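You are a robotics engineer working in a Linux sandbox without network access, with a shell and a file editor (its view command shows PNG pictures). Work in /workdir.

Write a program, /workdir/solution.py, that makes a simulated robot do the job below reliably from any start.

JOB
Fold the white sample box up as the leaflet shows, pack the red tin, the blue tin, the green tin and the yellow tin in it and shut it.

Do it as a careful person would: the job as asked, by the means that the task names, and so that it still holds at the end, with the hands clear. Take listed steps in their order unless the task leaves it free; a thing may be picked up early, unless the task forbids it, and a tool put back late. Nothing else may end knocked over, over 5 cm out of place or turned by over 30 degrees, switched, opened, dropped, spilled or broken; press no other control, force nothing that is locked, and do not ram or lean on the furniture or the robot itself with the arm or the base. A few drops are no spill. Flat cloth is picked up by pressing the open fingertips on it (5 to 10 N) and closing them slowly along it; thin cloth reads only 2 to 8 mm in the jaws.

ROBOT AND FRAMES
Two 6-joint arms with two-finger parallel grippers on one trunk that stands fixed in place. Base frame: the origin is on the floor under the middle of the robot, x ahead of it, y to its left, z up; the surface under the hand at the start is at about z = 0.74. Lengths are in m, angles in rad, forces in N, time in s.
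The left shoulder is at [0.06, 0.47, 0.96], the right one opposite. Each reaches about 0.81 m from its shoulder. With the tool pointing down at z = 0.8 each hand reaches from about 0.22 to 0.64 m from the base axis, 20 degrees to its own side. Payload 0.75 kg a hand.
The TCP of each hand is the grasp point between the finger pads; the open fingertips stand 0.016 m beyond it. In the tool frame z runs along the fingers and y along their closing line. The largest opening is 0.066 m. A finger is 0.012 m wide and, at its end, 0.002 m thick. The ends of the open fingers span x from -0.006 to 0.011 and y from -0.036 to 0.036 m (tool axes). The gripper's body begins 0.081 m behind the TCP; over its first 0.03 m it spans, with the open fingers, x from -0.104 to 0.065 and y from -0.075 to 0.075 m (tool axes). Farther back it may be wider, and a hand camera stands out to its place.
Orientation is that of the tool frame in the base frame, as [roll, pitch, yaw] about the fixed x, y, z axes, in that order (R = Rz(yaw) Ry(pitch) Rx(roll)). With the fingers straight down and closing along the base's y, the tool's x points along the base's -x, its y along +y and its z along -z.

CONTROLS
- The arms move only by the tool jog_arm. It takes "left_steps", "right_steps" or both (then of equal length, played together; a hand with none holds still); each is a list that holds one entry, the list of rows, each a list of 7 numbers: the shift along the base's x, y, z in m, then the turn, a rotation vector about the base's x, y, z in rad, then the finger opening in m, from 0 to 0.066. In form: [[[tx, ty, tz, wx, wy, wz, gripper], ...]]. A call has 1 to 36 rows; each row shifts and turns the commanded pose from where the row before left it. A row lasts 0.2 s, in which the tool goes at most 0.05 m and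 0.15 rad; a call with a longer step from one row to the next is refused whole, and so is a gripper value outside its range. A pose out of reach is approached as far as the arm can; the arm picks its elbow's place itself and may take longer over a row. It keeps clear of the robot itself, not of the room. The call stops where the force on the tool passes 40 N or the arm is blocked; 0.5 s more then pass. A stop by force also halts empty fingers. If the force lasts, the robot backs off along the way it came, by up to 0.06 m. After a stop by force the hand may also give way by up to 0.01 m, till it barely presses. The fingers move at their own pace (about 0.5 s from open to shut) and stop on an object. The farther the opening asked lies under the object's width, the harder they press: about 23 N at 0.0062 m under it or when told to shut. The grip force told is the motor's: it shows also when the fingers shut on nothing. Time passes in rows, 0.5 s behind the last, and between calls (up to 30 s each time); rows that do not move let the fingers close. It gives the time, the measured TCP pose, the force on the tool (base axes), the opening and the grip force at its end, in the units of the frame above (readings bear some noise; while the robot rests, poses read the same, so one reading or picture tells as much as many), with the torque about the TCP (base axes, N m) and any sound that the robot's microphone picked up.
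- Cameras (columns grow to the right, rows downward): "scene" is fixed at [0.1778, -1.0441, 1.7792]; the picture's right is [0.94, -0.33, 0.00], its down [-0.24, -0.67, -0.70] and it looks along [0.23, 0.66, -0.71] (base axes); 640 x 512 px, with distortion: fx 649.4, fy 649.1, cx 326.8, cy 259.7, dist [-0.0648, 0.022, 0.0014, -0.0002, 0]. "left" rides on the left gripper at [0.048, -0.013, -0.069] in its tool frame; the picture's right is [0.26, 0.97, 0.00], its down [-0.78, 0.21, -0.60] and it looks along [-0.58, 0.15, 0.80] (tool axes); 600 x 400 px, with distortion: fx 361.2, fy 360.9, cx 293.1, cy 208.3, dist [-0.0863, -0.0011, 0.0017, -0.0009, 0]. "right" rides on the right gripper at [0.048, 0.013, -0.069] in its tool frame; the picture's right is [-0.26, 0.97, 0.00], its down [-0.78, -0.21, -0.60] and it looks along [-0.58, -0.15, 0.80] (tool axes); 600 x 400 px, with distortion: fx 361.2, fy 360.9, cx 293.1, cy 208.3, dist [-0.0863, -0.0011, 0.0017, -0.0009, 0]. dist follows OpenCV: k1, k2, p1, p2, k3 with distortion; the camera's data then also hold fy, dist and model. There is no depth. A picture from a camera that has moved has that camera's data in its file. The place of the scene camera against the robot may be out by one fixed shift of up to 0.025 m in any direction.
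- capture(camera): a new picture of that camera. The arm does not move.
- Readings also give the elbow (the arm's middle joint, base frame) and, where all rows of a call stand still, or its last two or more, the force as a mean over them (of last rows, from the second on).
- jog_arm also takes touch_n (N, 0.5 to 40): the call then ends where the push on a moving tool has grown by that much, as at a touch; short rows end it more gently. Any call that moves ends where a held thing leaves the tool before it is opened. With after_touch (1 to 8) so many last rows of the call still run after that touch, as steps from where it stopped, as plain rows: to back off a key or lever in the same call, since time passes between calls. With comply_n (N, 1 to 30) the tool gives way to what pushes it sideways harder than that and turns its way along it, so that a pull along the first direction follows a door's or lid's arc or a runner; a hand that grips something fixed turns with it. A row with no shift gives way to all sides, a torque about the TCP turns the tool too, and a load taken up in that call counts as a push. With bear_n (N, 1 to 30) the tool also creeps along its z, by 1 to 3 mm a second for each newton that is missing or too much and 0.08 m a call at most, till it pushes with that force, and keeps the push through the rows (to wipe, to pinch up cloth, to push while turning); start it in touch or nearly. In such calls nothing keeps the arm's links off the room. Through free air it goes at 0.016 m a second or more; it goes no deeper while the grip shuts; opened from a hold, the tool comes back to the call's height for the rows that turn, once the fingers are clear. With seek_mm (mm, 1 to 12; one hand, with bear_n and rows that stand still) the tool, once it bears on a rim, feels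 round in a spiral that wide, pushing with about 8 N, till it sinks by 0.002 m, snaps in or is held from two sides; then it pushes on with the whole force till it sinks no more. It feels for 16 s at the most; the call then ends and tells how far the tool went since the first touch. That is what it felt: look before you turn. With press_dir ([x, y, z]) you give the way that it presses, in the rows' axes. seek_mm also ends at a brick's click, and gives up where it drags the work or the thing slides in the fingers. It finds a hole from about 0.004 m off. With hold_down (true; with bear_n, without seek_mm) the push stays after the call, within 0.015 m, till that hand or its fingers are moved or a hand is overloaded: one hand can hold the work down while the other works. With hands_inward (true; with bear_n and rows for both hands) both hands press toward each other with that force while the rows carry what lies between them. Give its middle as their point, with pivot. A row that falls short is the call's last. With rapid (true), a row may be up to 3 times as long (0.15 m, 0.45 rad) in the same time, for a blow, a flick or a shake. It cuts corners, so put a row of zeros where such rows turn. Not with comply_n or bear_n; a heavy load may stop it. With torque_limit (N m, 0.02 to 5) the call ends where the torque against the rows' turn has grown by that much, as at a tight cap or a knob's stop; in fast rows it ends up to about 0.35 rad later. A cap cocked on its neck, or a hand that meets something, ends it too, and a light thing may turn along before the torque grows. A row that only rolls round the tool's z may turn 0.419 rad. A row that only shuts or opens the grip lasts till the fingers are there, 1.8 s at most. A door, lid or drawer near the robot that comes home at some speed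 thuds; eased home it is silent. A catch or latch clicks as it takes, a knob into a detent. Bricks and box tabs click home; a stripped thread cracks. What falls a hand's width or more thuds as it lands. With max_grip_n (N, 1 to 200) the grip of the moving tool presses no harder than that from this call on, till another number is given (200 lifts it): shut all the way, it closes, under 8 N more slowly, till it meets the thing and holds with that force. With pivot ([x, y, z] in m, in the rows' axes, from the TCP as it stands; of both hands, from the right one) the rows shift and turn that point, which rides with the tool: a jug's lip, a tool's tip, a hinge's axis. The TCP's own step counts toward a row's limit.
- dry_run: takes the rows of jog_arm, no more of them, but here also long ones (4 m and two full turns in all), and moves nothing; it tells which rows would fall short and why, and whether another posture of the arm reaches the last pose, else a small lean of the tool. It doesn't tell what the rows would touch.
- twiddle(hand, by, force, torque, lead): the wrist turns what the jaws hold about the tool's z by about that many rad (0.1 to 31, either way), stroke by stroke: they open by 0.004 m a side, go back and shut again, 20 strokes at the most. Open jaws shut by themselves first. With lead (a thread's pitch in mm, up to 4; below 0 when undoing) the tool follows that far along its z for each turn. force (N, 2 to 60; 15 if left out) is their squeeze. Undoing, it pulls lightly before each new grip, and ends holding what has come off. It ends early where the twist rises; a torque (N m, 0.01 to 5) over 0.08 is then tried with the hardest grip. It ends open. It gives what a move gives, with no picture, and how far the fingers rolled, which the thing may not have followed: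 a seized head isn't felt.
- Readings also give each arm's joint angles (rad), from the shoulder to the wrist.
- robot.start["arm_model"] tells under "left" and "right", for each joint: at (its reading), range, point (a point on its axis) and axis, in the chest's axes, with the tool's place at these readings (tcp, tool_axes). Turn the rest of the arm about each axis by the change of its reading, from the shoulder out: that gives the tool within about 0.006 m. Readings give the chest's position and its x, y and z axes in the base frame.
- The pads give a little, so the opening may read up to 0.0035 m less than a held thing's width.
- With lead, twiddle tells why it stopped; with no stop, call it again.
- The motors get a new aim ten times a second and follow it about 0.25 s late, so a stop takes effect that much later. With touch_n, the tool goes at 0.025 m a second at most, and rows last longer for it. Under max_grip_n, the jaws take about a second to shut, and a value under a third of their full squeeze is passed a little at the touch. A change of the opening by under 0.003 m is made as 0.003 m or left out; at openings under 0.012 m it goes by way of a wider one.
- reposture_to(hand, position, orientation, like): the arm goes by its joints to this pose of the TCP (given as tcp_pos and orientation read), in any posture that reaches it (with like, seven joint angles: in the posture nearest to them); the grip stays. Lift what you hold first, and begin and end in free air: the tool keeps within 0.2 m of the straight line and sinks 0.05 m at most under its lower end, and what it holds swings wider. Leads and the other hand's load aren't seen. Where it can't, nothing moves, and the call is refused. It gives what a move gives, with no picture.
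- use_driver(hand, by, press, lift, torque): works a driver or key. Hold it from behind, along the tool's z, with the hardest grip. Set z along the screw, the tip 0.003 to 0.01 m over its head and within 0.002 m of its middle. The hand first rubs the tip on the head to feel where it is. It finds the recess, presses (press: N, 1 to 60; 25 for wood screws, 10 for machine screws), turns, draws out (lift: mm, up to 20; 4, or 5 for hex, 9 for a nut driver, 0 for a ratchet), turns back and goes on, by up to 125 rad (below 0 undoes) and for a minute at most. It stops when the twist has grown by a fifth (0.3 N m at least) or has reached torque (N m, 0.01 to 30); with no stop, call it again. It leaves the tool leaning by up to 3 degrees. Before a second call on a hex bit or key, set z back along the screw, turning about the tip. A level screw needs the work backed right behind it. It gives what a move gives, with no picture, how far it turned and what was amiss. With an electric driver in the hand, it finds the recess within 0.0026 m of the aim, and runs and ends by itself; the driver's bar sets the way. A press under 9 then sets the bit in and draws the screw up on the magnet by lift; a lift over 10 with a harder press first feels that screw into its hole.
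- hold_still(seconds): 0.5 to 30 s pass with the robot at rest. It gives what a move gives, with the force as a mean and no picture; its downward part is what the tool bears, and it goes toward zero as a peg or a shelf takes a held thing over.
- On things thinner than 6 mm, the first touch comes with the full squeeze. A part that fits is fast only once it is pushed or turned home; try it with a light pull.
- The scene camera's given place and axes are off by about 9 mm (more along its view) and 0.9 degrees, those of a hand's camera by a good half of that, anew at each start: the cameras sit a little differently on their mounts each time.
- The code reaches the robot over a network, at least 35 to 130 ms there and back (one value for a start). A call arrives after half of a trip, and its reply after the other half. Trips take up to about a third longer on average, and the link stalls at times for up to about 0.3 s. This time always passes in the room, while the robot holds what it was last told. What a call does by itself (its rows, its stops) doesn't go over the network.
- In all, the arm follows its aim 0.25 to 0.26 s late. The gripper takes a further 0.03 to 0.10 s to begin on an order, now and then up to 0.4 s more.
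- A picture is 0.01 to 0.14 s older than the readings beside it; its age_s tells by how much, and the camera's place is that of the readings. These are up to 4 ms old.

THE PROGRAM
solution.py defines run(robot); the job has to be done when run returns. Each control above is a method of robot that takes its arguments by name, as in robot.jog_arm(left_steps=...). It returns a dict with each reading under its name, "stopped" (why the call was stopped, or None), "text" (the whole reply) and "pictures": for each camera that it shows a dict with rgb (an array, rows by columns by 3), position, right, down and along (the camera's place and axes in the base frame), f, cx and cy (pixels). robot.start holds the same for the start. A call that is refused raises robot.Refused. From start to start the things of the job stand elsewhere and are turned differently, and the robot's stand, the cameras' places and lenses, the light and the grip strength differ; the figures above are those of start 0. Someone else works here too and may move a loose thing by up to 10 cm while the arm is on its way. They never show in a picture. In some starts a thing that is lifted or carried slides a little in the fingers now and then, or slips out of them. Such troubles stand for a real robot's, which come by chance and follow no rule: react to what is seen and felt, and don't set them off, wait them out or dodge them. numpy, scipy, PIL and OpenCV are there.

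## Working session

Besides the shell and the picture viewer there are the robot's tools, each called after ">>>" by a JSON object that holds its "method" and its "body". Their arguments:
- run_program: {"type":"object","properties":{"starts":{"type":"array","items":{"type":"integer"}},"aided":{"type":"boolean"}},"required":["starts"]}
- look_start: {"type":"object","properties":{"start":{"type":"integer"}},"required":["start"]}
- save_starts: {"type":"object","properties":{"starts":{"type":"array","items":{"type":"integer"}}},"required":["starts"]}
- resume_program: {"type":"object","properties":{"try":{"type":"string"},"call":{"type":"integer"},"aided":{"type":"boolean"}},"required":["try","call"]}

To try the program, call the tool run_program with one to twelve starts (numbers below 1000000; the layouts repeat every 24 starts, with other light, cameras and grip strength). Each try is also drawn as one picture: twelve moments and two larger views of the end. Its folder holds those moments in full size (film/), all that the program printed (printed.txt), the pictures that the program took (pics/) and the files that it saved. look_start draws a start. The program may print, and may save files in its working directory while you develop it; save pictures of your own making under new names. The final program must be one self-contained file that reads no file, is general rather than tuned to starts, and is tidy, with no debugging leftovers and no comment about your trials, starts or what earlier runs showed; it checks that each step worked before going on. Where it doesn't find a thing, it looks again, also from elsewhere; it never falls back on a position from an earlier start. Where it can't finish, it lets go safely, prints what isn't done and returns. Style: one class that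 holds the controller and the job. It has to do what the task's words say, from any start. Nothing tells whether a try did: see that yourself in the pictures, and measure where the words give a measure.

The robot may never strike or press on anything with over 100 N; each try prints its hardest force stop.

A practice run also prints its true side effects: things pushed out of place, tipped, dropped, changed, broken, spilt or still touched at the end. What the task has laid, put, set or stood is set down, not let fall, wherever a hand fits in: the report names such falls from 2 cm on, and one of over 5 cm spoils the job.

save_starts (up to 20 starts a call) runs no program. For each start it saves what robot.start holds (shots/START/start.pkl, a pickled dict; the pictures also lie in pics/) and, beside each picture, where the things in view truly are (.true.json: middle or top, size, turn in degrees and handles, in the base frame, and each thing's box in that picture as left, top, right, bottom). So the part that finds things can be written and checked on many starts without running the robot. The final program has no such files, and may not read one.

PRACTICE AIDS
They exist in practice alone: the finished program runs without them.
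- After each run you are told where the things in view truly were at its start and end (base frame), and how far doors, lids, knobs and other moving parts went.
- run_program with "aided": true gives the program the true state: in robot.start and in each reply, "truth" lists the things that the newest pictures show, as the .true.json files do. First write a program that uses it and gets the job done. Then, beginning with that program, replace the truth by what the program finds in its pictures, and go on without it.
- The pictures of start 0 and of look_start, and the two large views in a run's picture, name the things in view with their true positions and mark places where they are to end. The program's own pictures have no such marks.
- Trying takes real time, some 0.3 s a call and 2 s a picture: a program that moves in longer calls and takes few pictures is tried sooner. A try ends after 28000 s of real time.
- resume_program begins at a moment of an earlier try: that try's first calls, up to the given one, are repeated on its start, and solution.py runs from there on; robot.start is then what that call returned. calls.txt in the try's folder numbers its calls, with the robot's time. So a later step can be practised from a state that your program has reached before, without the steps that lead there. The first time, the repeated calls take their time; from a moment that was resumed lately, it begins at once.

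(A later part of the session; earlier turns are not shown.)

```bash
cd /workdir; cat dev/job.py dev/pack.py
```

```text
    # ------------------------------------------------------------------ getting ready

    def viewpoint(self, hand, target, axes, distance):
        """Place of the fingertips at which the camera has a target in the free part of its picture."""
        ray = self.turn(CAMERA_TURN[hand]) @ self.unit([0, -0.18, 1])
        return target - axes @ (CAMERA_PLACE[hand] - TIP + distance * ray)

    def point_camera(self, hand, target, azimuth, slant, distance):
        """Has a camera look at a target toward an azimuth, slanting from straight down (degrees)."""
        to_tool = self.tool_axes(self.turn(CAMERA_TURN[hand]) @ [0, -0.1, 1], Y).T

        def path(sight):
            axes = sight @ to_tool
            return [(target - distance * sight[:, 2] - axes @ (CAMERA_PLACE[hand] - TIP), axes, OPEN)]

        wishes = [self.pointing(azimuth, slant, roll) for roll in (0, 20, -20, 40, -40, 65, -65, 90)]
        self.travel(hand, *path(self.choose(hand, wishes, path, None, 0.03))[0])

    def sights(self, hand, panels):
        """Targets (mm from the box's middle), azimuths, slants and distances from which a hand sees some panels."""
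        lid, side = self.angle("back") + self.angle("lid"), SIDE[hand]
        if hand == "left" and ("lid" in panels or lid > 15):
            target = (0, np.interp(lid, [100, 170], [110, 20]), 70)
            ways = (-10, 30, 0.34), (-90, 5, 0.35), (-45, 35, 0.36), (-25, 20, 0.39)
        else:
            x, y, _ = self.in_box(self.card_points()[self.card_panel == self.names.index(panels[0])].mean(0))
            target = (0.6 * x, np.clip(0.5 * y + 35 * side, -55, 55), 20)
            ways = (-90 * side, 28, 0.27), (-55 * side, 30, 0.28), (-110 * side, 38, 0.27), (-60 * side, 15, 0.38)
        return [(target, *way) for way in ways]

    def look(self, hand, panels=("floor",), sights=None):
        """Fits the box to what a hand's camera shows of it; what was touched is looked at from two places."""
        views = []
        for target, azimuth, slant, distance in sights or self.sights(hand, panels):
            with contextlib.suppress(Hemmed):
                self.point_camera(hand, self.at(*target), azimuth + np.degrees(self.box_yaw()), slant, distance)
                views = [*views[-1:], self.snap(hand)]
                if len(views) > bool(self.touched) and self.recognise(views):
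                    self.touched = ()
                    return
        raise Unfinished("the box was not recognised")

    def watch(self):
        """Looks at the box with the left hand, from where that is out of the right one's way."""
        ways = (-25, 30, 0.4), (-45, 25, 0.42), (-10, 35, 0.38), (-35, 35, 0.44)
        self.look("left", sights=[((0, 0, 20), *way) for way in ways])

    def look_for_blank(self):
        """Returns a view from high up in which the flat blank was found."""
        box = self.box_place, self.box_axes
        for hand, target in (("left", (0.46, 0.06)), ("right", (0.42, 0.0)), ("left", (0.36, 0.2)),
                             ("right", (0.4, -0.15)), ("left", (0.55, 0.1))):
            self.park(OTHER[hand])
            axes = self.pointing(-50 * SIDE[hand], 0)
            self.travel(hand, self.viewpoint(hand, np.array([*target, TABLE]), axes, 0.38), axes, OPEN)
            view = self.snap(hand)
            if self.sight_blank(view, 180):
                return view
            self.box_place, self.box_axes = box
        raise Unfinished("the flat box was not found")

    def survey_poses(self, hand, count, seed):
        """Poses, as unlike one another as can be, from which the camera sees much of the blank."""
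        random = np.random.default_rng(seed)
        card, poses = self.card_points(), []
        for _ in range(4000):
            azimuth, tilt, roll, distance = random.uniform([-90, -5, -180, 0.2], [90, 45, 180, 0.29])
            axes = self.pointing(azimuth - 50 * SIDE[hand], tilt, roll)
            place = self.viewpoint(hand, self.at(0, random.uniform(-50, 110), 0), axes, distance)
            q = self.joints_for(hand, place, axes)
            if (self.joint_room(q) > 0.12 and place[2] > 0.83 and self.camera(hand, q)[1][2] @ [0, -0.18, 1] < -0.7
                    and self.free_gap(hand, q, OPEN, card) > 0.05):
                poses.append((place, axes, q))
            if len(poses) == 120:
                break
        chosen = poses[:1]
        while 0 < len(chosen) < count:
            chosen.append(max(poses, key=lambda a: min(np.linalg.norm((a[2] - b[2]) * [3, 2, 1, 1, 1, 0.5])
                                                       for b in chosen)))
        return sorted(chosen, key=lambda pose: pose[2][5])

    def survey(self, count):
        """Finds the blank and, from so many views of it by each camera, where the hands truly are."""
        for attempt in range(3):
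            views = [self.look_for_blank()]
            for hand in HANDS:
                self.park(OTHER[hand])
                for place, axes, _ in self.survey_poses(hand, count + attempt, attempt):
                    self.travel(hand, place, axes)
                    views.append(self.snap(hand))
            if self.calibrate(views):
                return
        raise Unfinished("the arms could not be calibrated on the flat box")

    def get_ready(self):
        for hand in HANDS:
            self.take_over(hand)
        self.clear()
        self.survey(6)

    def lay_out(self):
        """Finds the tins, and from them the leaflet beyond and a working place for the box beside them."""
        for colour in TINS:
            if colour not in self.tins:
                self.find_tin(colour)
        x, y = np.transpose(list(self.tins.values()))
        self.leaflet_foot = max(x.max(), np.median(x) + 0.117) + 0.075
        self.bench = np.array([BENCH[0], np.clip(y[np.argsort(np.abs(x - BENCH[0]))[:2]].max() + 0.24, BENCH[1], 0.03)])

    def bring_blank(self):
        """Brings the blank to its working place, where it lies flat on the bare table, and calibrates on it anew."""
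        self.place_box("left", 0.009)
        self.free_blank()
        self.survey(9)

    # ------------------------------------------------------------------ the tins

    def sight_tins(self, view):
        """For each colour, how round the patch is that looks most like that tin, and where it lies."""
        hue, saturation, value = cv2.split(cv2.cvtColor(cv2.GaussianBlur(view["rgb"], (0, 0), 1), cv2.COLOR_RGB2HSV))
        lens = np.array([[view["f"], 0, view["cx"]], [0, view["fy"], view["cy"]], [0, 0, 1]])
        eye, axes = view["pose"]
        seen = dict.fromkeys(TINS, (0.0, None))
        for colour, (middle, reach, vivid, _) in TINS.items():
            mask = (np.abs((2.0 * hue - middle + 180) % 360 - 180) < reach) & (saturation > 255 * vivid) & (value > 45)
            mask = cv2.morphologyEx(np.uint8(mask), cv2.MORPH_OPEN, np.ones((5, 5)))
            for outline in cv2.findContours(mask, cv2.RETR_LIST, cv2.CHAIN_APPROX_NONE)[0]:
                flat = cv2.undistortPoints(np.float32(outline), lens, np.array(view["dist"], float))[:, 0]
                rays = np.c_[flat, np.ones(len(flat))] @ axes.T
                rim = np.float32(eye[:2] + rays[:, :2] * (TIN_LID - eye[2]) / np.minimum(rays[:, 2:], -0.01)) * 1000
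                centre, radius = cv2.minEnclosingCircle(rim)
                fill = cv2.contourArea(rim) / (np.pi * max(radius, 22) ** 2)
                if radius < 32 and fill > seen[colour][0]:
                    seen[colour] = fill, np.array(centre) / 1000
        self.tins |= {colour: place for colour, (fill, place) in seen.items() if fill > ROUND}
        return seen

    def find_tin(self, colour):
        """Looks for a tin where it was last seen, then over the rest of the table and at what shows in part."""
        places = [self.tins[colour]] if colour in self.tins else []
        for place in places + [(0.4, -0.24), (0.56, -0.24), (0.3, -0.26), (0.47, -0.14), (0.32, -0.1), (0.4, 0.0),
                               (0.55, -0.05), (0.35, -0.36), (0.52, -0.36)]:
            for _ in range(2):
                bearing = np.degrees(np.arctan2(*(place - SHOULDER["right"][:2])[::-1]))
                self.point_camera("right", np.array([*place, TIN_LID]), bearing, 10, 0.27)
                fill, place = self.sight_tins(self.snap("right"))[colour]
                if fill > ROUND:
                    return
                if fill < 0.45 or np.linalg.norm(place - SHOULDER["right"][:2]) > 0.66:
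                    break
        raise Unfinished(f"the {colour} tin was not found")

    def pick_tin(self, colour, goal):
        """Grips a tin after a last look from close by; returns the tool axes for setting it down, or None."""
        place = np.array([*self.tins[colour], TIN_GRIP])

        def squared(axes):
            return self.turn(Z * (self.box_yaw() + np.pi / 2 - np.arctan2(axes[1, 2], axes[0, 2]))) @ axes

        def path(axes):
            return [(place + 0.05 * Z, axes, OPEN), (place, axes, OPEN), (goal + 0.05 * Z, squared(axes), OPEN),
                    (goal, squared(axes), OPEN)]

        near_box = np.all(np.abs(self.in_box(place)[:2]) < 135)
        wishes = self.around(90, 15, (0, 10)) if near_box else self.reaching("right", place, 20)
        axes = self.choose("right", wishes, path)
        self.travel("right", place + 0.05 * Z, axes, OPEN)
        fill, seen = self.sight_tins(self.snap("right"))[colour]
        if fill < ROUND or np.linalg.norm(seen - place[:2]) > 0.015:
            return None
        place[:2] = seen
        self.move("right", (place + 0.03 * Z, axes), *self.dwell((place, axes), 0.6),
                  *self.dwell((place, axes, 0.036), 1), step=0.008)
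        if self.has_tin():
            return squared(axes)
        self.move("right", *self.dwell((place, axes, OPEN), 0.8), (place + 0.05 * Z, axes), step=0.01)
        return None

    def has_tin(self):
        return self.grip["right"] < 0.04 and 0.042 < self.reading["right_grip_width"] < 0.051

    def put_tin(self, colour, axes):
        """Carries the held tin low over the front wall and sets it down on the floor of the box."""
        x, y = TINS[colour][3]
        place, held = self.tip("right", self.goal["right"])
        self.carrying = True
        self.move("right", (place + 0.024 * Z, held), step=0.008)
        self.watch()
        if self.in_place(0.035):
            self.move("right", (place * [1, 1, 0] + CARRY * Z, held),
                      (self.at(x, y - 10, 0) * [1, 1, 0] + CARRY * Z, axes), (self.at(x, y, 32), axes), step=0.012)
            place, held = self.at(x, y, 6), axes
        self.move("right", *self.dwell((place, held), 0.6))
        self.tins[colour] = place[:2]
        self.let_tin_go()

    def let_tin_go(self):
        self.carrying = False
        place, axes = self.tip("right", self.goal["right"])
        self.move("right", *self.dwell((place, axes, 0.057, 0 * Z), 1), (place + 0.06 * Z, axes), step=0.01)

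    def set_tin_down(self):
        """Lowers a tin that is held until it rests on something, and lets it go there."""
        if self.carrying and self.has_tin():
            place, axes = self.tip("right")
            with contextlib.suppress(Stopped):
                self.move("right", (place * [1, 1, 0] + (TABLE + 0.006) * Z, axes))
            self.let_tin_go()

    def pack_tin(self, colour):
        x, y = TINS[colour][3]
        for _ in range(7):
            try:
                self.find_tin(colour)
                self.watch()
                if not self.in_place(0.03):
                    self.place_box("right")
                    continue
                if np.linalg.norm(self.tins[colour] - self.at(x, y, 0)[:2]) < 0.009:
                    return
                axes = self.pick_tin(colour, self.at(x, y, 6))
                if axes is not None:
                    self.put_tin(colour, axes)
            except Stopped:
                self.tins[colour] = self.tip("right")[0][:2]
                self.set_tin_down() if self.carrying and self.has_tin() else self.let_tin_go()
        raise Unfinished(f"the {colour} tin is not in its place in the box")

    # ------------------------------------------------------------------ shutting the lid

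    def on_lid(self, axes, back, lid, height=60, off=0, push=0, down=0):
        """The pose with one fingertip on the lid, so far from its hinge, and the other one behind the back wall."""
        tilt = min(194 - back - lid, np.interp(back + lid, [80, 125], [50, 62]))
        point = self.on("lid", (0, 120.5 + height, -1.5 - off), self.lid_at(back, lid))
        return (*self.finger_at(point, self.turn(self.box_axes[:, 0] * np.radians(-tilt)) @ axes, Y),
                self.box_axes @ [0, -push, -down])

    def brace_front(self):
        """Puts the shut fingers against the front wall, so that the box cannot slide away."""
        self.perform("right", self.around(90, 35, (0, 10)),
                     lambda axes: [(self.at(0, y, z), axes, 0) for y, z in ((-102, 60), (-102, 24), (-87, 24))], 0.008)

    def lower_lid(self):
        """Brings the lid down until its flap is just over the front wall; returns the hand's axes for on_lid."""
        back, lid = self.angle("back"), self.angle("lid")

        def path(axes):
            stages = [(back, 100 - back, 55), (back, 120 - back, 55), (60, 68, 55, 0, 2), (75, 62, 56, 0, 2),
                      (88, 60, 58, 0, 2), (90, 68, 60, 0, 2), (90, 77, 60, 0, 1)]
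            return [self.on_lid(axes, back, lid, 130, 35), self.on_lid(axes, back, max(lid, 85 - back), 120),
                    *(self.on_lid(axes, *stage) for stage in stages if stage[0] + stage[1] > min(back + lid, 160))]

        axes = self.perform("left", self.around(0, 0, (0, 10)), path, 0.006, "back")
        self.expect(self.lid_at(90, 75))
        return axes

    def tuck_flap(self, lid_axes):
        """Shoves the flap's edge in over the front wall with the right hand, and lets the pressed lid slip it inside."""
        axes, inward = self.tip("right", self.goal["right"])[1], self.box_axes[:, 1]

        def poses(*stages):
            return [(self.at(0, y, z), axes, 0, push * inward) for y, z, push in stages]

        self.move("right", *poses((-100, 26, 0), (-100, 51, 0), (-85, 51, 0), (-76, 51, 2), (-69, 50, 3)),
                  step=0.004, rest=2)
        self.move("left", self.on_lid(lid_axes, 90, 80, 60, 0, 2, 3), self.on_lid(lid_axes, 90, 83, 60, 0, 2, 5), rest=3)
        self.move("right", *poses((-72, 49, 0), (-76, 49, 0), (-84, 50, 0)), step=0.002)
        self.move("right", *poses((-98, 50, 0), (-98, 26, 0), (-87, 24, 0)))
        self.expect(self.lid_at(90, 85, 93))

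    def press_lid(self, axes):
        self.move("left", self.on_lid(axes, 90, 87, 60, 0, 4, 4), *self.dwell(self.on_lid(axes, 90, 90, 60, 0, 4, 10), 6))
        shut = self.on_lid(axes, 90, 90)
        self.move("left", shut, self.shifted(shut, 0.012 * Z + 0.004 * Y), self.shifted(shut, 0.05 * Z + 0.004 * Y))
        self.expect(self.lid_at(87, 93, 86))

    def shut_lid(self):
        for attempt in range(4):
            try:
                self.park("right")
                self.look("left")
                if self.angle("back") + self.angle("lid") > 176 and self.angle("back") > 80:
                    return
                if attempt < 3:
                    if not self.in_place(0.02):
                        self.place_box("left")
                    self.touched = ("back", "lid")
                    self.brace_front()
                    axes = self.lower_lid()
                    self.tuck_flap(axes)
                    self.press_lid(axes)
                    self.move("right", (self.at(0, -105, 26),), (self.at(0, -115, 70),), step=0.01)
            except Stopped:
                self.back_off("right")
        raise Unfinished("the lid is not shut")

    # ------------------------------------------------------------------ the job

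    def steps(self):
        yield self.get_ready
        yield self.lay_out
        yield self.bring_blank
        for step, which in itertools.product((self.lift_side, self.fold_side), ("right", "left")):
            yield functools.partial(step, which)
        for end in ("back", "front"):
            for which in ("right", "left"):
                yield functools.partial(self.fold_ear, end, which)
        yield self.fold_front
        self.bench = np.array(BENCH)
        yield self.fold_back
        for which in ("right", "left"):
            yield functools.partial(self.fold_wing, which)
        yield self.fold_flap
        yield self.clear
        for colour in TINS:
            yield functools.partial(self.pack_tin, colour)
        yield self.shut_lid
        yield self.clear

    def let_go(self):
        """Sets down what is held, and takes both hands clear as far as they can be."""
        for move in (self.set_tin_down, functools.partial(self.back_off, "right"), self.clear):
            with contextlib.suppress(Unfinished, self.robot.Refused):
                move()

    def do(self, step):
        """Does a step; if it fails, once more from the beginning with the hands clear."""
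        try:
            step()
        except (Unfinished, self.robot.Refused):
            self.let_go()
            step()

    def do_job(self):
        try:
            for step in self.steps():
                self.do(step)
            print("The box is folded, packed and shut.")
        except (Unfinished, self.robot.Refused) as trouble:
            self.let_go()
            print(f"The box is not packed and shut: {trouble}.")
```

```bash
cd /workdir; cat dev/devtail.py dev/lab.py dev/q.sh dev/f.sh dev/r1.py dev/r2.py dev/show.py dev/build.py dev/xa.py dev/ed.py; ls -la --time-style=full-iso runs | tail -15
```

```text
import sys, pickle, copy, time, traceback, base64, zlib
np.set_printoptions(suppress=True, linewidth=200, precision=4)
def rd(v,n=0): 
    a=np.round(np.asarray(v,float),n); return (a.astype(int) if n==0 else a).tolist()
T0=time.time(); MAXSTOP=4; SPLIT=0; HALT=False; CHEAT=False; VIEWS=1
NOSTATE=('robot','log','states','names','parents','creases','outlines','carries','edge_point','edge_out','edge_panel','edge_crease','card_point','card_panel','notes')
TN={'left side':'side left','right side':'side right','left front ear':'front ear left','right front ear':'front ear right','left back ear':'back ear left','right back ear':'back ear right','front wall':'front','wall top':'rim','inner wall':'inner','back wall':'back','lid':'lid','left lid wing':'wing left','right lid wing':'wing right','tuck flap':'flap','lid flap':'flap'}
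SHORT={'side left':'sL','side right':'sR','front ear left':'feL','front ear right':'feR','back ear left':'beL','back ear right':'beR','wing left':'wL','wing right':'wR'}
class Dev(BoxPacker):
    def __init__(s,robot):
        s.log={}; s.states={}; s.n=0; s.notes=[]; s.tr={}
        if STATE:
            st=pickle.loads(zlib.decompress(base64.b64decode(STATE)))
            class R: start=st['reading']
            super().__init__(R); s.robot=robot; s.__dict__.update(st)
            if 'left_tcp_pos' in robot.start:
                d=max(np.abs(np.array(robot.start[h+'_tcp_pos'])-s.reading[h+'_tcp_pos']).max() for h in HANDS)
                if d>0.0005: print('resume differs',d)
                s.reading=robot.start
        else: super().__init__(robot)
        s.log[s.n]=('start',{},dict(robot.start,pictures={})); s.eat(robot.start)
    def eat(s,r):
        for t in r.get('truth',[]): s.tr[t['name'].replace('white sample box ','')]=dict(t,n=s.n)
    def keep(s):
        st={k:v for k,v in s.__dict__.items() if k not in NOSTATE}
        st['reading']={k:v for k,v in s.reading.items() if k not in('pictures','arm_model','text')}
        s.states[s.n]=copy.deepcopy(st)
    def mark(s,name):
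        s.keep(); print(f'== {name} @{s.n} t={s.reading["time_s"]:.0f}')
    def note(s,*a): s.notes.append(f'{s.n}: '+' '.join(map(str,a)))
    def call(s,name,**k):
        r=super().call(name,**k); s.n+=1; s.log[s.n]=(name,k,dict(r,pictures={c:dict(p,rgb=None) for c,p in r.get('pictures',{}).items()})); s.eat(r); s.keep()
        if name!='capture': s.note(*[f"{h[0]}{rd(s.inbox(s.tip(h)[0]))} e{rd((s.tip(h)[0]-s.tip(h,s.goal[h])[0])@s.box_axes*1000)} g{r[h+'_grip_width']*1000:.0f} F{np.linalg.norm(r[h+'_wrist_force']):.0f}" for h in HANDS if h+'_steps' in k],s.truth(),'<'+[f.name for f in traceback.extract_stack() if f.name not in('call','drive','move','press','play','work','perform')][-1])
        for key in r:
            if 'reach' in key: print(s.n,key,r[key])
        if r['stopped']:
            (s.note if 'held thing' in r['stopped'] and not s.carrying else print)(s.n,'STOP',r['stopped'][11:60])
            s.stops=getattr(s,'stops',0)+('held thing' not in r['stopped'])
            if s.stops>MAXSTOP: raise SystemError('stops')
            if HALT and 'held thing' not in r['stopped']: raise SystemError('stop')
        for key in r:
            if 'sound' in key or 'heard' in key: print(s.n,key,r[key])
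        return r
    def off(s):
        t=copy.copy(s); t.use_truth(); dp=(s.box_place-t.box_place)[:2]*1000; dy=np.degrees(s.box_yaw()-t.box_yaw())
        e={k:(s.angle(k),t.angle(k)) for k in s.names[1:]}; e['inner']=tuple(np.add(e['inner'],e.pop('rim'))+e['front']); e['lid']=tuple(np.add(e['lid'],e['back']))
        return f"d{rd(dp)} {dy:.1f} "+' '.join(f"{'*'*(k in s.touched)}{SHORT.get(k,k)}={a:.0f}/{b:.0f}" for k,(a,b) in e.items() if abs(a-b)>3), np.abs(dp).max()>6 or abs(dy)>2 or any(abs(a-b)>12 for a,b in e.values())
    def refit(s,views,touched,far):
        sh,ag=r=super().refit(views,touched,far); s.note('refit',len(views),'far'*far,[t for t in touched if t not in s.touched] or '',f"{ag.sum():.0f}/{sh.sum()}",s.off()[0] if s.tr else ''); return r
    def recognise(s,views):
        r=super().recognise(views)
        if r and s.tr and s.off()[1]:
            print(s.n,'PERC',s.off()[0])
            if CHEAT: s.use_truth()
        if not s.tr: s.note('seen',r,rd(s.box_place*1000),rd(np.degrees(s.box_yaw())),' '.join(f"{SHORT.get(k,k)}={s.angle(k):.0f}" for k in s.names if abs(s.angle(k))>2.5))
        return r
    def look(s,hand,*a,**k):
        s.acted=s.n
        try: super().look(hand,*a,**k)
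        except Unfinished as e:
            if not CHEAT or isinstance(e,Stopped): raise
            print(s.n,'PERC unrecognised'); s.use_truth(); s.touched=()
    def snap(s,hand):
        v=super().snap(hand); s.note('snap',hand,'touched',s.touched); return v
    def work(s,hand,poses,*a,**k):
        if not SPLIT:
            for i in range(10,len(poses)-1):
                if poses[i] is poses[i-10] and poses[i+1] is not poses[i]: super().work(hand,poses[:i-3],*a,**k); return super().work(hand,poses[i:],*a,**k)
            return super().work(hand,poses,*a,**k)
        for i in range(0,len(poses),SPLIT): r=super().work(hand,poses[i:i+SPLIT],*a,**k)
        return r
    def choose(s,hand,wishes,path,moving=None,*a,**k):
        try: return super().choose(hand,wishes,path,moving,*a,**k)
        except Unfinished:
            o=OTHER[hand]
            for A in(wishes[0],wishes[0]*[-1,-1,1]):
                T=[]
                for p in path(A):
                    grip=p[2]; q=s.joints_for(hand,*p[:2]); T.append([*np.degrees(np.minimum(q-JOINT_LOW,JOINT_HIGH-q)),1000*s.room_gap(s.hand_points(p[:2],grip)[1]),1000*s.hand_distance(s.card_points(moving),p[:2],grip)[1],1000*s.arm_gap({hand:q,o:s.joints(o)},{hand:grip,o:s.grip[o]})])
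                print('  why (joints, room, card, arm):',rd(np.min(T,0)),'at',rd(np.argmin(T,0)))
            raise
    def find_cloth(s,views):
        c,a=super().find_cloth(views); s.note('cloth',len(c),(a<0.004).sum(),rd(a.min()*1000) if len(a) else '',rd(c[a.argmin()]*1000) if len(a) else ''); return c,a
    def sight_tins(s,v):
        r=super().sight_tins(v); s.note('tins',[(c,rd((s.tins[c]-s.tr[c+' tin']['centre'][:2])*1000)) for c in r if r[c][0]>ROUND and c+' tin' in s.tr]); return r
    def let_go(s):
        print(s.n,'LETGO',sys.exc_info()[1],[f.name for f in traceback.extract_tb(sys.exc_info()[2])][2:-1]); super().let_go()
    def scene(s): s.call('capture',camera='scene')
    def inbox(s,p): return (p-s.box_place)@s.box_axes*1000+[0,0,1.5]
    def truth(s):
        b=s.tr.get('white sample box')
        if not b: return ''
        return f"box {rd(np.array(b['centre'])*1000)} y{b['yaw']:.0f} t{b['tilt']:.0f} "+' '.join(f"{SHORT.get(TN.get(k,k),TN.get(k,k))}{'' if t['n']==s.n else '?'}={t['now']:.0f}" for k,t in s.tr.items() if 'now' in t and abs(t['now'])>=1)
    def tell(s,name='',*hands):
        print(s.n,name,*[f"{h[0]}{rd(s.inbox(s.tip(h)[0]),1)} e{rd((s.tip(h)[0]-s.tip(h,s.goal[h])[0])@s.box_axes*1000,1)}" for h in hands],s.truth())
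    def use_truth(s):
        for k,t in s.tr.items():
            if k in TN and t['n']>=getattr(s,'acted',0): s.expect({TN[k]:t['now']})
        p,y=s.true_pose(); d,dy,c=getattr(s,'gauge',(np.array([.0028,-.0023,0]),-0.006,np.array([.433,.072,0])))
        s.box_place=c+s.turn(Z*dy)@(p-c)+d; s.box_place[2]=TABLE+CARD/2; s.box_axes=s.turn(Z*(y+dy))
    def true_pose(s):
        b=s.tr['white sample box']; P=[(np.zeros(3),b['centre'])]+[(s.creases[s.names.index(TN[k])][0],t['pivot']) for k,t in s.tr.items() if k in('left side','right side','front wall','back wall') and t['n']==b['n']]
        a,w=np.array(P).transpose(1,0,2); a0,w0=a-a.mean(0),w-w.mean(0); y0=np.radians(b['yaw'])
        y=np.arctan2((a0[:,0]*w0[:,1]-a0[:,1]*w0[:,0]).sum()+0.003*np.sin(y0),(a0*w0)[:,:2].sum()+0.003*np.cos(y0))
        return w.mean(0)-s.turn(Z*y)@a.mean(0),y
    def fit_arms(s,*a):
        r=super().fit_arms(*a); s.note('fit',rd(np.array(r)*100)); return r
    def calibrate(s,views):
        r=super().calibrate(views); s.note('calib',r,len(views))
        if s.tr: p,y=s.true_pose(); s.gauge=(s.box_place-p,s.box_yaw()-y,p); s.note('gauge',s.gauge)
        for h in HANDS: s.note(h,rd(np.degrees(s.calibration[h][:6]),1),rd(s.calibration[h][6:]*1000,1))
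        return r
    def save(s):
        pickle.dump(s.log,open('log.pkl','wb')); pickle.dump(s.states,open('states.pkl','wb')); open('notes.txt','w').write('\n'.join(s.notes)+'\n')
def job(s,first=0,last=99):
    for i,step in enumerate(s.steps()):
        if first<=i<=last:
            s.keep(); name=getattr(step,'__name__',None) or step.func.__name__+str(step.args); s.note('STEP',i,name,round(time.time()-T0),round(time.process_time())); s.marks=getattr(s,'marks','')+f' {i}@{s.n}'
            s.do(step)
        if i>=last: break
def run(robot):
    s=Dev(robot)
    try: exp(s)
    except Exception: print('\n'.join(l for l in traceback.format_exc().split('\n') if not l.startswith('    ')).replace('\n  File "solution.py", line','')[-300:])
    finally: print(getattr(s,'marks','')); s.tell(); s.mark('end'); s.save()
import sys,pickle,numpy as np,cv2
sys.path.insert(0,'/workdir/dev')
import build
from vis import mosaic
STATE=''
exec(compile(build.source()+open(build.D+'devtail.py').read(),'/workdir/solution.py','exec'))
def getlog(run,start='*'): return pickle.load(open(build.rundir(run,start)+'/log.pkl','rb'))
def getstates(run,start='*'): return pickle.load(open(build.rundir(run,start)+'/states.pkl','rb'))
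def getdev(run,n,start='*'):
    st=getstates(run,start)[n]
    class R: start=st['reading']
    s=Dev(R); s.__dict__.update(st); return s
def pics(run,start='*',lo=0,hi=9999,cams=None):
    out=[]
    for n,(name,k,r) in getlog(run,start).items():
        if name=='capture' and lo<=n<=hi and (not cams or k['camera'][0] in cams):
            im=r['pictures'][k['camera']]['rgb']; im=getrgb(run,start,n,k['camera']) if im is None else im.copy(); cv2.putText(im,f"{n} {k['camera']}",(5,20),0,0.7,(255,0,0),2); out.append(im)
    return out


import functools,glob,os
@functools.lru_cache(64)
def picfiles(run,start='*'):
    caps=[n for n,(name,k,r) in getlog(run,start).items() if name=='capture']
    fs=sorted(glob.glob(build.rundir(run,start)+'/pics/*.png'),key=lambda f:int(os.path.basename(f).split('_')[0]))
    return dict(zip(caps,fs[-len(caps):]))
def getrgb(run,start,n,cam):
    f=picfiles(run,start)[n]; assert cam in os.path.basename(f)
    return cv2.imread(f)[...,::-1].copy()
_L=functools.lru_cache(16)(getlog); _S=functools.lru_cache(16)(getstates)
def devat(run,start,n):
    st=copy.deepcopy(_S(run,start)[n])
    class R: start=st['reading']
    s=Dev(R); s.__dict__.update(st); return s
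def viewat(s,run,start,n):
    name,k,r=_L(run,start)[n]; h=k['camera']; s.reading=_S(run,start)[n]['reading']
    return s.make_view(h,dict(r['pictures'][h],rgb=getrgb(run,start,n,h)))
#!/bin/bash
# q.sh RUN START LO HI [names to drop]
grep -v -e '<travel' -e snap -e take_over -e ': fit' -e ': left' -e ': right' /workdir/runs/$(printf %03d $1)_start$2/notes.txt | awk -F: "\$1>=$3 && \$1<=$4" | sed -E "s/ (${5:-zz})\??=-?[0-9]+//g; s/ [a-zA-Z]+\??=-?[12]\b//g; s/ t0//" | cut -c1-${6:-150}
#!/bin/bash
python3 /workdir/dev/fake.py "$@" 2>&1 | grep -e why -e Unf -e '!!' -e Error -e ==
import sys,time; sys.path.insert(0,'/workdir/dev')
from lab import *
from lab import _L,_S
def looks(run,st,lo=0,hi=9999):
    notes=open(build.rundir(run,st)+'/notes.txt').read().split('\n')
    S=_S(run,st); L=_L(run,st); out=[]
    for n,(name,k,r) in L.items():
        if name=='capture' and k['camera']!='scene' and lo<=n<=hi and 'acted' in S[n]:
            a=S[n]['acted']
            if out and out[-1][0]==a:
                if S[n]['touched'] and len(out[-1][1])<2: out[-1][1].append(n)
            elif not any(L[m][0]=='capture' for m in range(a+1,n)): out.append((a,[n]))
    return [o[1] for o in out]
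def overlay(s,v):
    im=cv2.resize(np.uint8(np.clip(v['colour']*230,0,255)),None,fx=1,fy=1)
    im[v['hidden']>0]=im[v['hidden']>0]//2+np.uint8([0,0,70])
    p,pan,f,a,good=s.match_edges(v,'card',2); px=s.project(v,p)
    for q,g,ff in zip(px,good,f): cv2.circle(im,tuple(np.int32(q*16)),20,(0,200,0) if g and np.linalg.norm(q-ff)<1.2 else (255,0,0),-1,cv2.LINE_AA,4)
    return im
def errors(s,run,st,ns):
    t=devat(run,st,ns[-1]); t.use_truth()
    e={TN[k]:(s.angle(TN[k]),x['now']) for k,x in t.tr.items() if k in TN and x['n']>=t.acted}
    return (s.box_place-t.box_place)[:2]*1000,np.degrees(s.box_yaw()-t.box_yaw()),e
def one(run,st,ns,**k):
    s=devat(run,st,ns[0]); V=[viewat(s,run,st,n) for n in ns]; t=time.time()
    [v.update(evidence=s.edge_evidence(v)) for v in V]; sh,ag=BoxPacker.refit(s,V,s.touched,False); dp,dy,e=errors(s,run,st,ns)
    I=s.names.index
    txt=' '.join(f"{'*'*(k in s.touched)}{SHORT.get(k,k)}={a:.0f}/{b:.0f}({ag[I(k)]:.0f}/{sh[I(k)]})" for k,(a,b) in e.items() if abs(a-b)>3)
    return s,V,f"{ns} {time.time()-t:.0f}s {ag.sum():.0f}/{sh.sum()}={ag.sum()/sh.sum():.2f} d{rd(dp)} {dy:.1f} {txt}",bool(txt) or np.abs(dp).max()>2.5 or ag.sum()<.65*sh.sum()
if __name__=='__main__':
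    run,st=sys.argv[1].split('_'); ims=[]
    for ns in looks(int(run),st,int(sys.argv[2]),int(sys.argv[3])):
        s,V,txt,bad=one(int(run),st,ns)
        if bad or len(sys.argv)>4: print(txt,flush=True)
        ims+=[overlay(s,v) for v in V]
    if len(sys.argv)>4: mosaic(ims,min(3,len(ims)),'/workdir/v/a.png',float(sys.argv[4]))
from r1 import *
from lab import _S,_L
run,st=sys.argv[1].split('_'); run=int(run); mode=sys.argv[4]; rng=np.random.default_rng(int(sys.argv[5]) if len(sys.argv)>5 else 0); N=0
R={k:v for d in CREASE_SEARCHES for k,v in d.items()}
for ns in looks(run,st,int(sys.argv[2]),int(sys.argv[3])):
    s=devat(run,st,ns[0]); V=[viewat(s,run,st,n) for n in ns]; s.tr=_S(run,st)[ns[-1]]['tr']; s.n=ns[-1]; s.notes=[]
    if 'fold' in mode:
        if len(ns)<2: continue
        s.expect({k:rng.uniform(*R[k][:2]) for k in s.touched})
    if 'move' in mode:
        if s.touched: continue
        d=rng.uniform(-1,1,2)*rng.choice([.03,.09]); s.box_place=s.box_place+np.r_[d,0]; s.box_axes=s.turn(Z*rng.uniform(-.2,.2))@s.box_axes
    t=time.time(); ok=BoxPacker.recognise(s,V); N+=1
    if not ok or s.off()[1] or 'all' in mode: print(ns,ok,f'{time.time()-t:.0f}s',' | '.join(x.split('refit')[1] for x in s.notes)[-230:],flush=True)
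print(N,'looks',f'{time.time()-t:.0f}s')
import sys; sys.path.insert(0,'/workdir/dev')
from lab import *
a=sys.argv[1:]
run,_,st=a[0].partition('_')
P=pics(run,st or '*',int(a[1]) if len(a)>1 else 0,int(a[2]) if len(a)>2 else 9999,a[3] if len(a)>3 else None)
n=int(a[4]) if len(a)>4 else 3
mosaic(P,min(n,len(P)),'/workdir/v/a.png',float(a[5]) if len(a)>5 else 1)
import sys,glob,pickle,base64,zlib,os
D=os.path.dirname(os.path.abspath(__file__))+'/'
PARTS=['core.py','plan.py','see.py','job.py','fold.py','pack.py']
def source(): return ''.join(open(D+p).read() for p in PARTS)
def rundir(run,start='*'): return sorted(glob.glob(f'/workdir/runs/{int(run):03d}_start{start}'))[0]
if __name__=='__main__':
    state=''
    if len(sys.argv)>2:
        st=pickle.load(open(rundir(sys.argv[2],sys.argv[3])+'/states.pkl','rb'))[int(sys.argv[4])]
        state=base64.b64encode(zlib.compress(pickle.dumps(st))).decode()
    src=source()+open(D+'devtail.py').read()+open(D+sys.argv[1]+'.py').read()+f'STATE={state!r}\n'
    compile(src,'solution.py','exec'); open('/workdir/solution.py','w').write(src)
def exp(s):
    global CHEAT,MAXSTOP; CHEAT=True; MAXSTOP=8
    job(s)
def sub(p,a,b,new):
    p='/workdir/dev/'+p+'.py'; t=open(p).read(); i=t.index(a); j=t.index(b,i) if b else len(t); open(p,'w').write(t[:i]+new+t[j:])
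def rep(p,a,b):
    p='/workdir/dev/'+p+'.py'; t=open(p).read(); assert t.count(a)==1,(a,t.count(a)); open(p,'w').write(t.replace(a,b))
drwxr-xr-x  4 agent agent 4096 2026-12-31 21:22:42.685508705 +0000 050_start16
drwxr-xr-x  4 agent agent 4096 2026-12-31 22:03:33.577612079 +0000 050_start2
drwxr-xr-x  4 agent agent 4096 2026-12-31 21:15:21.221490085 +0000 050_start20
drwxr-xr-x  4 agent agent 4096 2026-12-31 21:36:52.925544566 +0000 050_start22
drwxr-xr-x  4 agent agent 4096 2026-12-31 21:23:42.561511230 +0000 050_start5
drwxr-xr-x  4 agent agent 4096 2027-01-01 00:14:36.865943740 +0000 051_start1
drwxr-xr-x  4 agent agent 4096 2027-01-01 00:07:50.701926608 +0000 051_start10
drwxr-xr-x  4 agent agent 4096 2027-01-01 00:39:13.782006034 +0000 051_start11
drwxr-xr-x  4 agent agent 4096 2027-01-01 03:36:20.758454262 +0000 051_start2
drwxr-xr-x  4 agent agent 4096 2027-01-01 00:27:17.505975822 +0000 051_start20
drwxr-xr-x  4 agent agent 4096 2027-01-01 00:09:15.865930200 +0000 051_start3
drwxr-xr-x  4 agent agent 4096 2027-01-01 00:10:57.881934503 +0000 051_start4
drwxr-xr-x  4 agent agent 4096 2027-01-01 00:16:02.401947347 +0000 051_start6
drwxr-xr-x  4 agent agent 4096 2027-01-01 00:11:56.154649975 +0000 051_start8
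drwxr-xr-x  4 agent agent 4096 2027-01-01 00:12:06.405937394 +0000 051_start9
```

```bash
cd /workdir; grep STEP runs/051_start2/notes.txt; grep STEP runs/051_start4/notes.txt | tail -3; cut -c1-260 runs/051_start2/printed.txt | head -40
```

```text
0: STEP 0 get_ready 0 0
31: STEP 1 lay_out 92 9
34: STEP 2 bring_blank 105 9
369: STEP 3 lift_side('right',) 7469 75
399: STEP 4 lift_side('left',) 8290 83
408: STEP 5 fold_side('right',) 8377 87
432: STEP 6 fold_side('left',) 9061 101
449: STEP 7 fold_ear('back', 'right') 9190 107
475: STEP 8 fold_ear('back', 'left') 10305 115
485: STEP 9 fold_ear('front', 'right') 10450 118
504: STEP 10 fold_ear('front', 'left') 11392 123
514: STEP 11 fold_front 12218 127
560: STEP 12 fold_back 12624 144
595: STEP 13 fold_wing('right',) 13250 159
612: STEP 14 fold_wing('left',) 13568 169
630: STEP 15 fold_flap 13868 179
640: STEP 16 clear 14122 183
643: STEP 17 pack_tin('red',) 14146 183
661: STEP 18 pack_tin('blue',) 14186 185
681: STEP 19 pack_tin('green',) 14249 189
427: STEP 20 pack_tin('yellow',) 1923 137
445: STEP 21 shut_lid 1963 140
469: STEP 22 clear 2079 145
71 STOP row 5 (left hand): the force on the tool passed i
117 STOP row 5 (left hand): the force on the tool passed i
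238 STOP row 4 (left hand): the force on the tool passed i
454 PERC d[-1, -1] 0.1 beR=-20/-8 wL=5/1
554 heard click, click
560 PERC d[-1, -1] 0.1 *front=77/89 *inner=199/268
676 right hand out of reach, approached as far as the arm can row 3 (row 3: the arm is stretched; short by 0.017 m and 0.017 rad)
677 right hand out of reach, approached as far as the arm can row 2 (row 2: the arm is stretched; short by 0.002 m and 0.07 rad)
678 right hand out of reach, approached as far as the arm can row 7 (row 7: the arm is stretched; short by 0.002 m and 0.087 rad)
682 right hand out of reach, approached as far as the arm can row 20 (row 20: joint 6 at its end (1 is at the shoulder); short by 0.003 m and 0.052 rad)
687 right hand out of reach, approached as far as the arm can row 23 (row 23: joint 2 at its end (1 is at the shoulder); short by 0.005 m and 0.07 rad)
689 right hand out of reach, approached as far as the arm can row 31 (row 31: joint 6 at its end (1 is at the shoulder); short by 0.006 m and 0.105 rad)
695 right hand out of reach, approached as far as the arm can row 3 (row 3: joint 4 at its end (1 is at the shoulder); short by 0.008 m and 0.052 rad)
697 right hand out of reach, approached as far as the arm can row 19 (row 19: joint 2, 6 at its end (1 is at the shoulder); short by 0.004 m and 0.07 rad)
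699 right hand out of reach, approached as far as the arm can row 3 (row 3: joint 6 at its end (1 is at the shoulder); short by 0.002 m and 0.07 rad)
700 right hand out of reach, approached as far as the arm can row 8 (row 8: joint 6 at its end (1 is at the shoulder); short by 0.002 m and 0.07 rad)
702 right hand out of reach, approached as far as the arm can row 1 (row 1: joint 6 at its end (1 is at the shoulder); short by 0.009 m and 0.052 rad)
705 right hand out of reach, approached as far as the arm can row 3 (row 3: joint 2 at its end (1 is at the shoulder); short by 0.022 m and 0.017 rad)
706 LETGO the green tin was not found []
707 right hand out of reach, approached as far as the arm can row 3 (row 3: joint 2 at its end (1 is at the shoulder); short by 0.009 m and 0.035 rad)
708 right hand out of reach, approached as far as the arm can row 2 (row 2: joint 2 at its end (1 is at the shoulder); short by 0.008 m and 0.035 rad)
712 right hand out of reach, approached as far as the arm can row 13 (row 13: joint 6 at its end (1 is at the shoulder); short by 0.021 m and 0.087 rad)
713 right hand out of reach, approached as far as the arm can row 7 (row 7: joint 4 at its end (1 is at the shoulder); short by 0.025 m and 0.087 rad)
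717 right hand out of reach, approached as far as the arm can row 5 (row 5: joint 6 at its end (1 is at the shoulder); short by 0.009 m and 0.052 rad)
719 right hand out of reach, approached as far as the arm can row 7 (row 7: joint 4, 5 at its end (1 is at the shoulder); short by 0.003 m and 0.017 rad)
723 right hand out of reach, approached as far as the arm can row 6 (row 6: joint 6 at its end (1 is at the shoulder); short by 0.01 m and 0.07 rad)
725 right hand out of reach, approached as far as the arm can row 6 (row 6: joint 4, 5 at its end (1 is at the shoulder); short by 0.004 m and 0.017 rad)
733 right hand out of reach, approached as far as the arm can row 5 (row 5: joint 6 at its end (1 is at the shoulder); short by 0.015 m and 0.087 rad)
735 right hand out of reach, approached as far as the arm can row 6 (row 6: joint 4, 5 at its end (1 is at the shoulder); short by 0.011 m and 0.07 rad)
741 right hand out of reach, approached as far as the arm can row 4 (row 4: joint 6 at its end (1 is at the shoulder); short by 0.007 m and 0.035 rad)
743 right hand out of reach, approached as far as the arm can row 5 (row 5: joint 5 at its end (1 is at the shoulder); short by 0.011 m and 0.07 rad)
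749 right hand out of reach, approached as far as the arm can row 21 (row 21: joint 4 at its end (1 is at the shoulder); short by 0.004 m and 0.087 rad)
751 right hand out of reach, approached as far as the arm can row 22 (row 22: joint 4, 6 at its end (1 is at the shoulder); short by 0.008 m and 0.07 rad)
753 right hand out of reach, approached as far as the arm can row 1 (row 1: joint 4, 6 at its end (1 is at the shoulder); short by 0.021 m and 0.035 rad)
757 right hand out of reach, approached as far as the arm can row 3 (row 3: joint 6 at its end (1 is at the shoulder); short by 0.006 m and 0.087 rad)
759 right hand out of reach, approached as far as the arm can row 16 (row 16: joint 6 at its end (1 is at the shoulder); short by 0.003 m and 0.087 rad)
760 right hand out of reach, approached as far as the arm can row 10 (row 10: joint 6 at its end (1 is at the shoulder); short by 0.004 m and 0.07 rad)
762 right hand out of reach, approached as far as the arm can row 20 (row 20: joint 6 at its end (1 is at the shoulder); short by 0.005 m and 0.052 rad)
767 right hand out of reach, approached as far as the arm can row 1 (row 1: joint 6 at its end (1 is at the shoulder); short by 0.031 m and 0.07 rad)
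769 right hand out of reach, approached as far as the arm can row 2 (row 2: joint 6 at its end (1 is at the shoulder); short by 0.008 m and 0.0 rad)
```

```bash
cd /workdir; cat dev/plan.py
```

```text
    # ------------------------------------------------------------------ keeping clear

    def hand_distance(self, points, pose, opening):
        """Least distances of points from a hand's fingers and from its body."""
        local = (points - pose[0]) @ pose[1]
        x, y, back = np.abs(local[:, 0]), np.abs(local[:, 1]) - opening / 2, -local[:, 2]
        fingers = np.max([-back, back - 0.09, 0.936 * (x - 0.005 - 0.377 * back), x - 0.03,
                          0.92 * (y - 0.002 - 0.42 * back), y - 0.028, -y], axis=0)
        beyond = np.abs(local[:, None] - BODY[:, 0]) - BODY[:, 1]
        body = np.linalg.norm(np.maximum(beyond, 0), axis=2) + np.minimum(beyond.max(2), 0)
        return fingers.min(), body.min()

    @staticmethod
    def hand_points(pose, opening):
        """Points spread over a hand's fingers and over its body."""
        fingers = [[a * (0.005 + 0.377 * back), b * (opening / 2 + 0.002 + 0.4 * back), -back]
                   for back in (0, 0.02, 0.04, 0.065) for a in (-1, 1) for b in (-1, 1)]
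        grid = np.stack(np.meshgrid(np.linspace(-1, 1, 5), np.linspace(-1, 1, 5), (-1, 0, 1)), -1).reshape(-1, 1, 3)
        body = (BODY[:, 0] + grid * BODY[:, 1]).reshape(-1, 3)
        return pose[0] + fingers @ pose[1].T, pose[0] + body @ pose[1].T

    def card_points(self, moving=None):
        """Points on the box's edges and faces, but for a panel that is being moved and those that it carries."""
        origins, axes = self.panels()
        keep = ~self.carries[self.names.index(moving), self.card_panel] if moving else slice(None)
        panel = self.card_panel[keep]
        return origins[panel] + np.einsum("nij,nj->ni", axes[panel], self.card_point[keep])

    def arm_gap(self, q, grip):
        """Distance between the two arms, for joint angles and openings by hand."""
        poses = {hand: self.tip(hand, q[hand]) for hand in HANDS}
        forearms = {hand: np.linspace(*self.links(hand, q[hand])[:2], 9) for hand in HANDS}
        gaps = [np.linalg.norm(forearms["left"][:, None] - forearms["right"], axis=2).min() - 0.08]
        for hand, other in OTHER.items():
            points = np.vstack(self.hand_points(poses[other], grip[other]))
            gaps += [*self.hand_distance(points, poses[hand], grip[hand]),
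                     min(self.hand_distance(forearms[other], poses[hand], grip[hand])) - 0.04]
        return min(gaps)

    def room_gap(self, points):
        """Distance of points from the table, the cloths around the work, the robot's stand and the leaflet."""
        x, y, z = points.T
        cloths = np.maximum(np.minimum(0.32 - np.abs(y), np.maximum(0.57 - x, -0.17 - y)), z - 0.79)
        return min((z - TABLE).min(), cloths.min(), np.maximum(x - 0.178, z - 0.86).min(),
                   np.max([0.82 * (self.leaflet_foot - x + 0.7 * (z - TABLE)), y + 0.12, z - 1.01], axis=0).min())

    def free_gap(self, hand, q, grip, card):
        """How far a hand that is on its way stays from all else."""
        pose = self.tip(hand, q)
        other = OTHER[hand]
        return min(*self.hand_distance(card, pose, grip), self.room_gap(np.vstack(self.hand_points(pose, grip))),
                   self.arm_gap({hand: q, other: self.joints(other)}, {hand: grip, other: self.grip[other]}) - 0.005)

    def ease(self, hand, place, axes, grip, card):
        """The least room, in m, that the joints and the hand's body have at a pose for work."""
        q, other = self.joints_for(hand, place, axes), OTHER[hand]
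        room = 0.15 * self.joint_room(q)
        if room < 0:
            return room
        return min(room, self.room_gap(self.hand_points((place, axes), grip)[1]),
                   self.hand_distance(card, (place, axes), grip)[1],
                   self.arm_gap({hand: q, other: self.joints(other)}, {hand: grip, other: self.grip[other]}))

    def around(self, azimuth, tilt, spread=(40, 15)):
        """Tool axes near a wish (degrees, in the box's axes), the nearest first."""
        steps = [np.arange(-(reach // size), reach // size + 1) * size for reach, size in zip(spread, (10, 5))]
        changes = sorted(itertools.product(*steps), key=lambda change: np.hypot(change[0] / 10, change[1] / 5))
        return [self.turn(Z * self.box_yaw()) @ self.pointing(azimuth + a, tilt + t) for a, t in changes]

    def choose(self, hand, wishes, path, moving=None, enough=0.012):
        """The first of the wished tool axes, or its half turn, that leaves the hand room all along path(axes)."""
        card, best = self.card_points(moving), (0.0, None)
        for wish in wishes:
            for axes in (wish, wish * [-1, -1, 1]):
                room = np.inf
                for pose in path(axes):
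                    room = min(room, self.ease(hand, *pose[:3], card))
                    if room <= best[0]:
                        break
                else:
                    best = (room, axes)
            if best[0] > enough:
                break
        if best[1] is None:
            raise Hemmed(f"the {hand} hand has no room for its work")
        return best[1]

    def route(self, hand, end, grip):
        """Joint-angle stations of a free way to the joint angles end."""
        start, card, wide = self.goal[hand], self.card_points(), max(grip, self.grip[hand])

        def raised(q, height, back):
            place, axes = self.tip(hand, q)
            place = place - back * self.unit((place - SHOULDER[hand]) * [1, 1, 0]) + max(height - place[2], 0) * Z
            return np.clip(self.joints_for(hand, place, axes), JOINT_LOW, JOINT_HIGH)

        enough = min(0.025, *(self.free_gap(hand, q, wide, card) - 0.003 for q in (start, end)))
        best = (-np.inf, None)
        for height, back in ((0.82, 0), (0.87, 0), (0.87, 0.08), (0.93, 0), (0.93, 0.16), (1.0, 0.05), (1.02, 0.2)):
            stations = [raised(start, height, 0), raised(start, height, back), raised(end, height, back),
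                        raised(end, height, 0), end]
            gap = min(self.free_gap(hand, q, wide, card) for a, b in zip([start] + stations, stations)
                      for q in np.linspace(a, b, int(np.abs((b - a) * [3, 3, 2, 1, 1, 0.7]).max() / 0.1) + 2)[1:])
            if gap > best[0]:
                best = (gap, stations)
            if gap >= enough:
                break
        if best[0] < min(enough, 0.003):
            raise Hemmed(f"no free way for the {hand} hand")
        return [b for a, b in zip([start] + best[1], best[1]) if np.abs(b - a).max() > 1e-4] or [end]

    def travel(self, hand, place, axes, grip=None):
        """Takes a hand through free air to a pose."""
        grip = self.grip[hand] if grip is None else grip
        end = self.joints_for(hand, place, axes)
        if self.joint_room(end) < -0.02:
            raise Hemmed(f"a place is out of the {hand} hand's reach")
        self.drive({hand: self.swing(hand, self.route(hand, end, grip), grip)}, rest=1)

    def park(self, hand):
        """Lets go of the box, and takes the hand out of the other one's way."""
        if self.force[hand].any():
            self.lift_off(hand, 0.07)
        place = np.array([0.33, 0.38 * SIDE[hand], 1.02])
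        if np.linalg.norm(self.tip(hand)[0] - place) > 0.03:
            self.travel(hand, place, self.pointing(-20 * SIDE[hand], 10), OPEN)

    def clear(self):
        for hand in sorted(HANDS, key=lambda hand: (self.force[hand].any(), -SIDE[hand] * self.tip(hand)[0][1])):
            self.park(hand)
```

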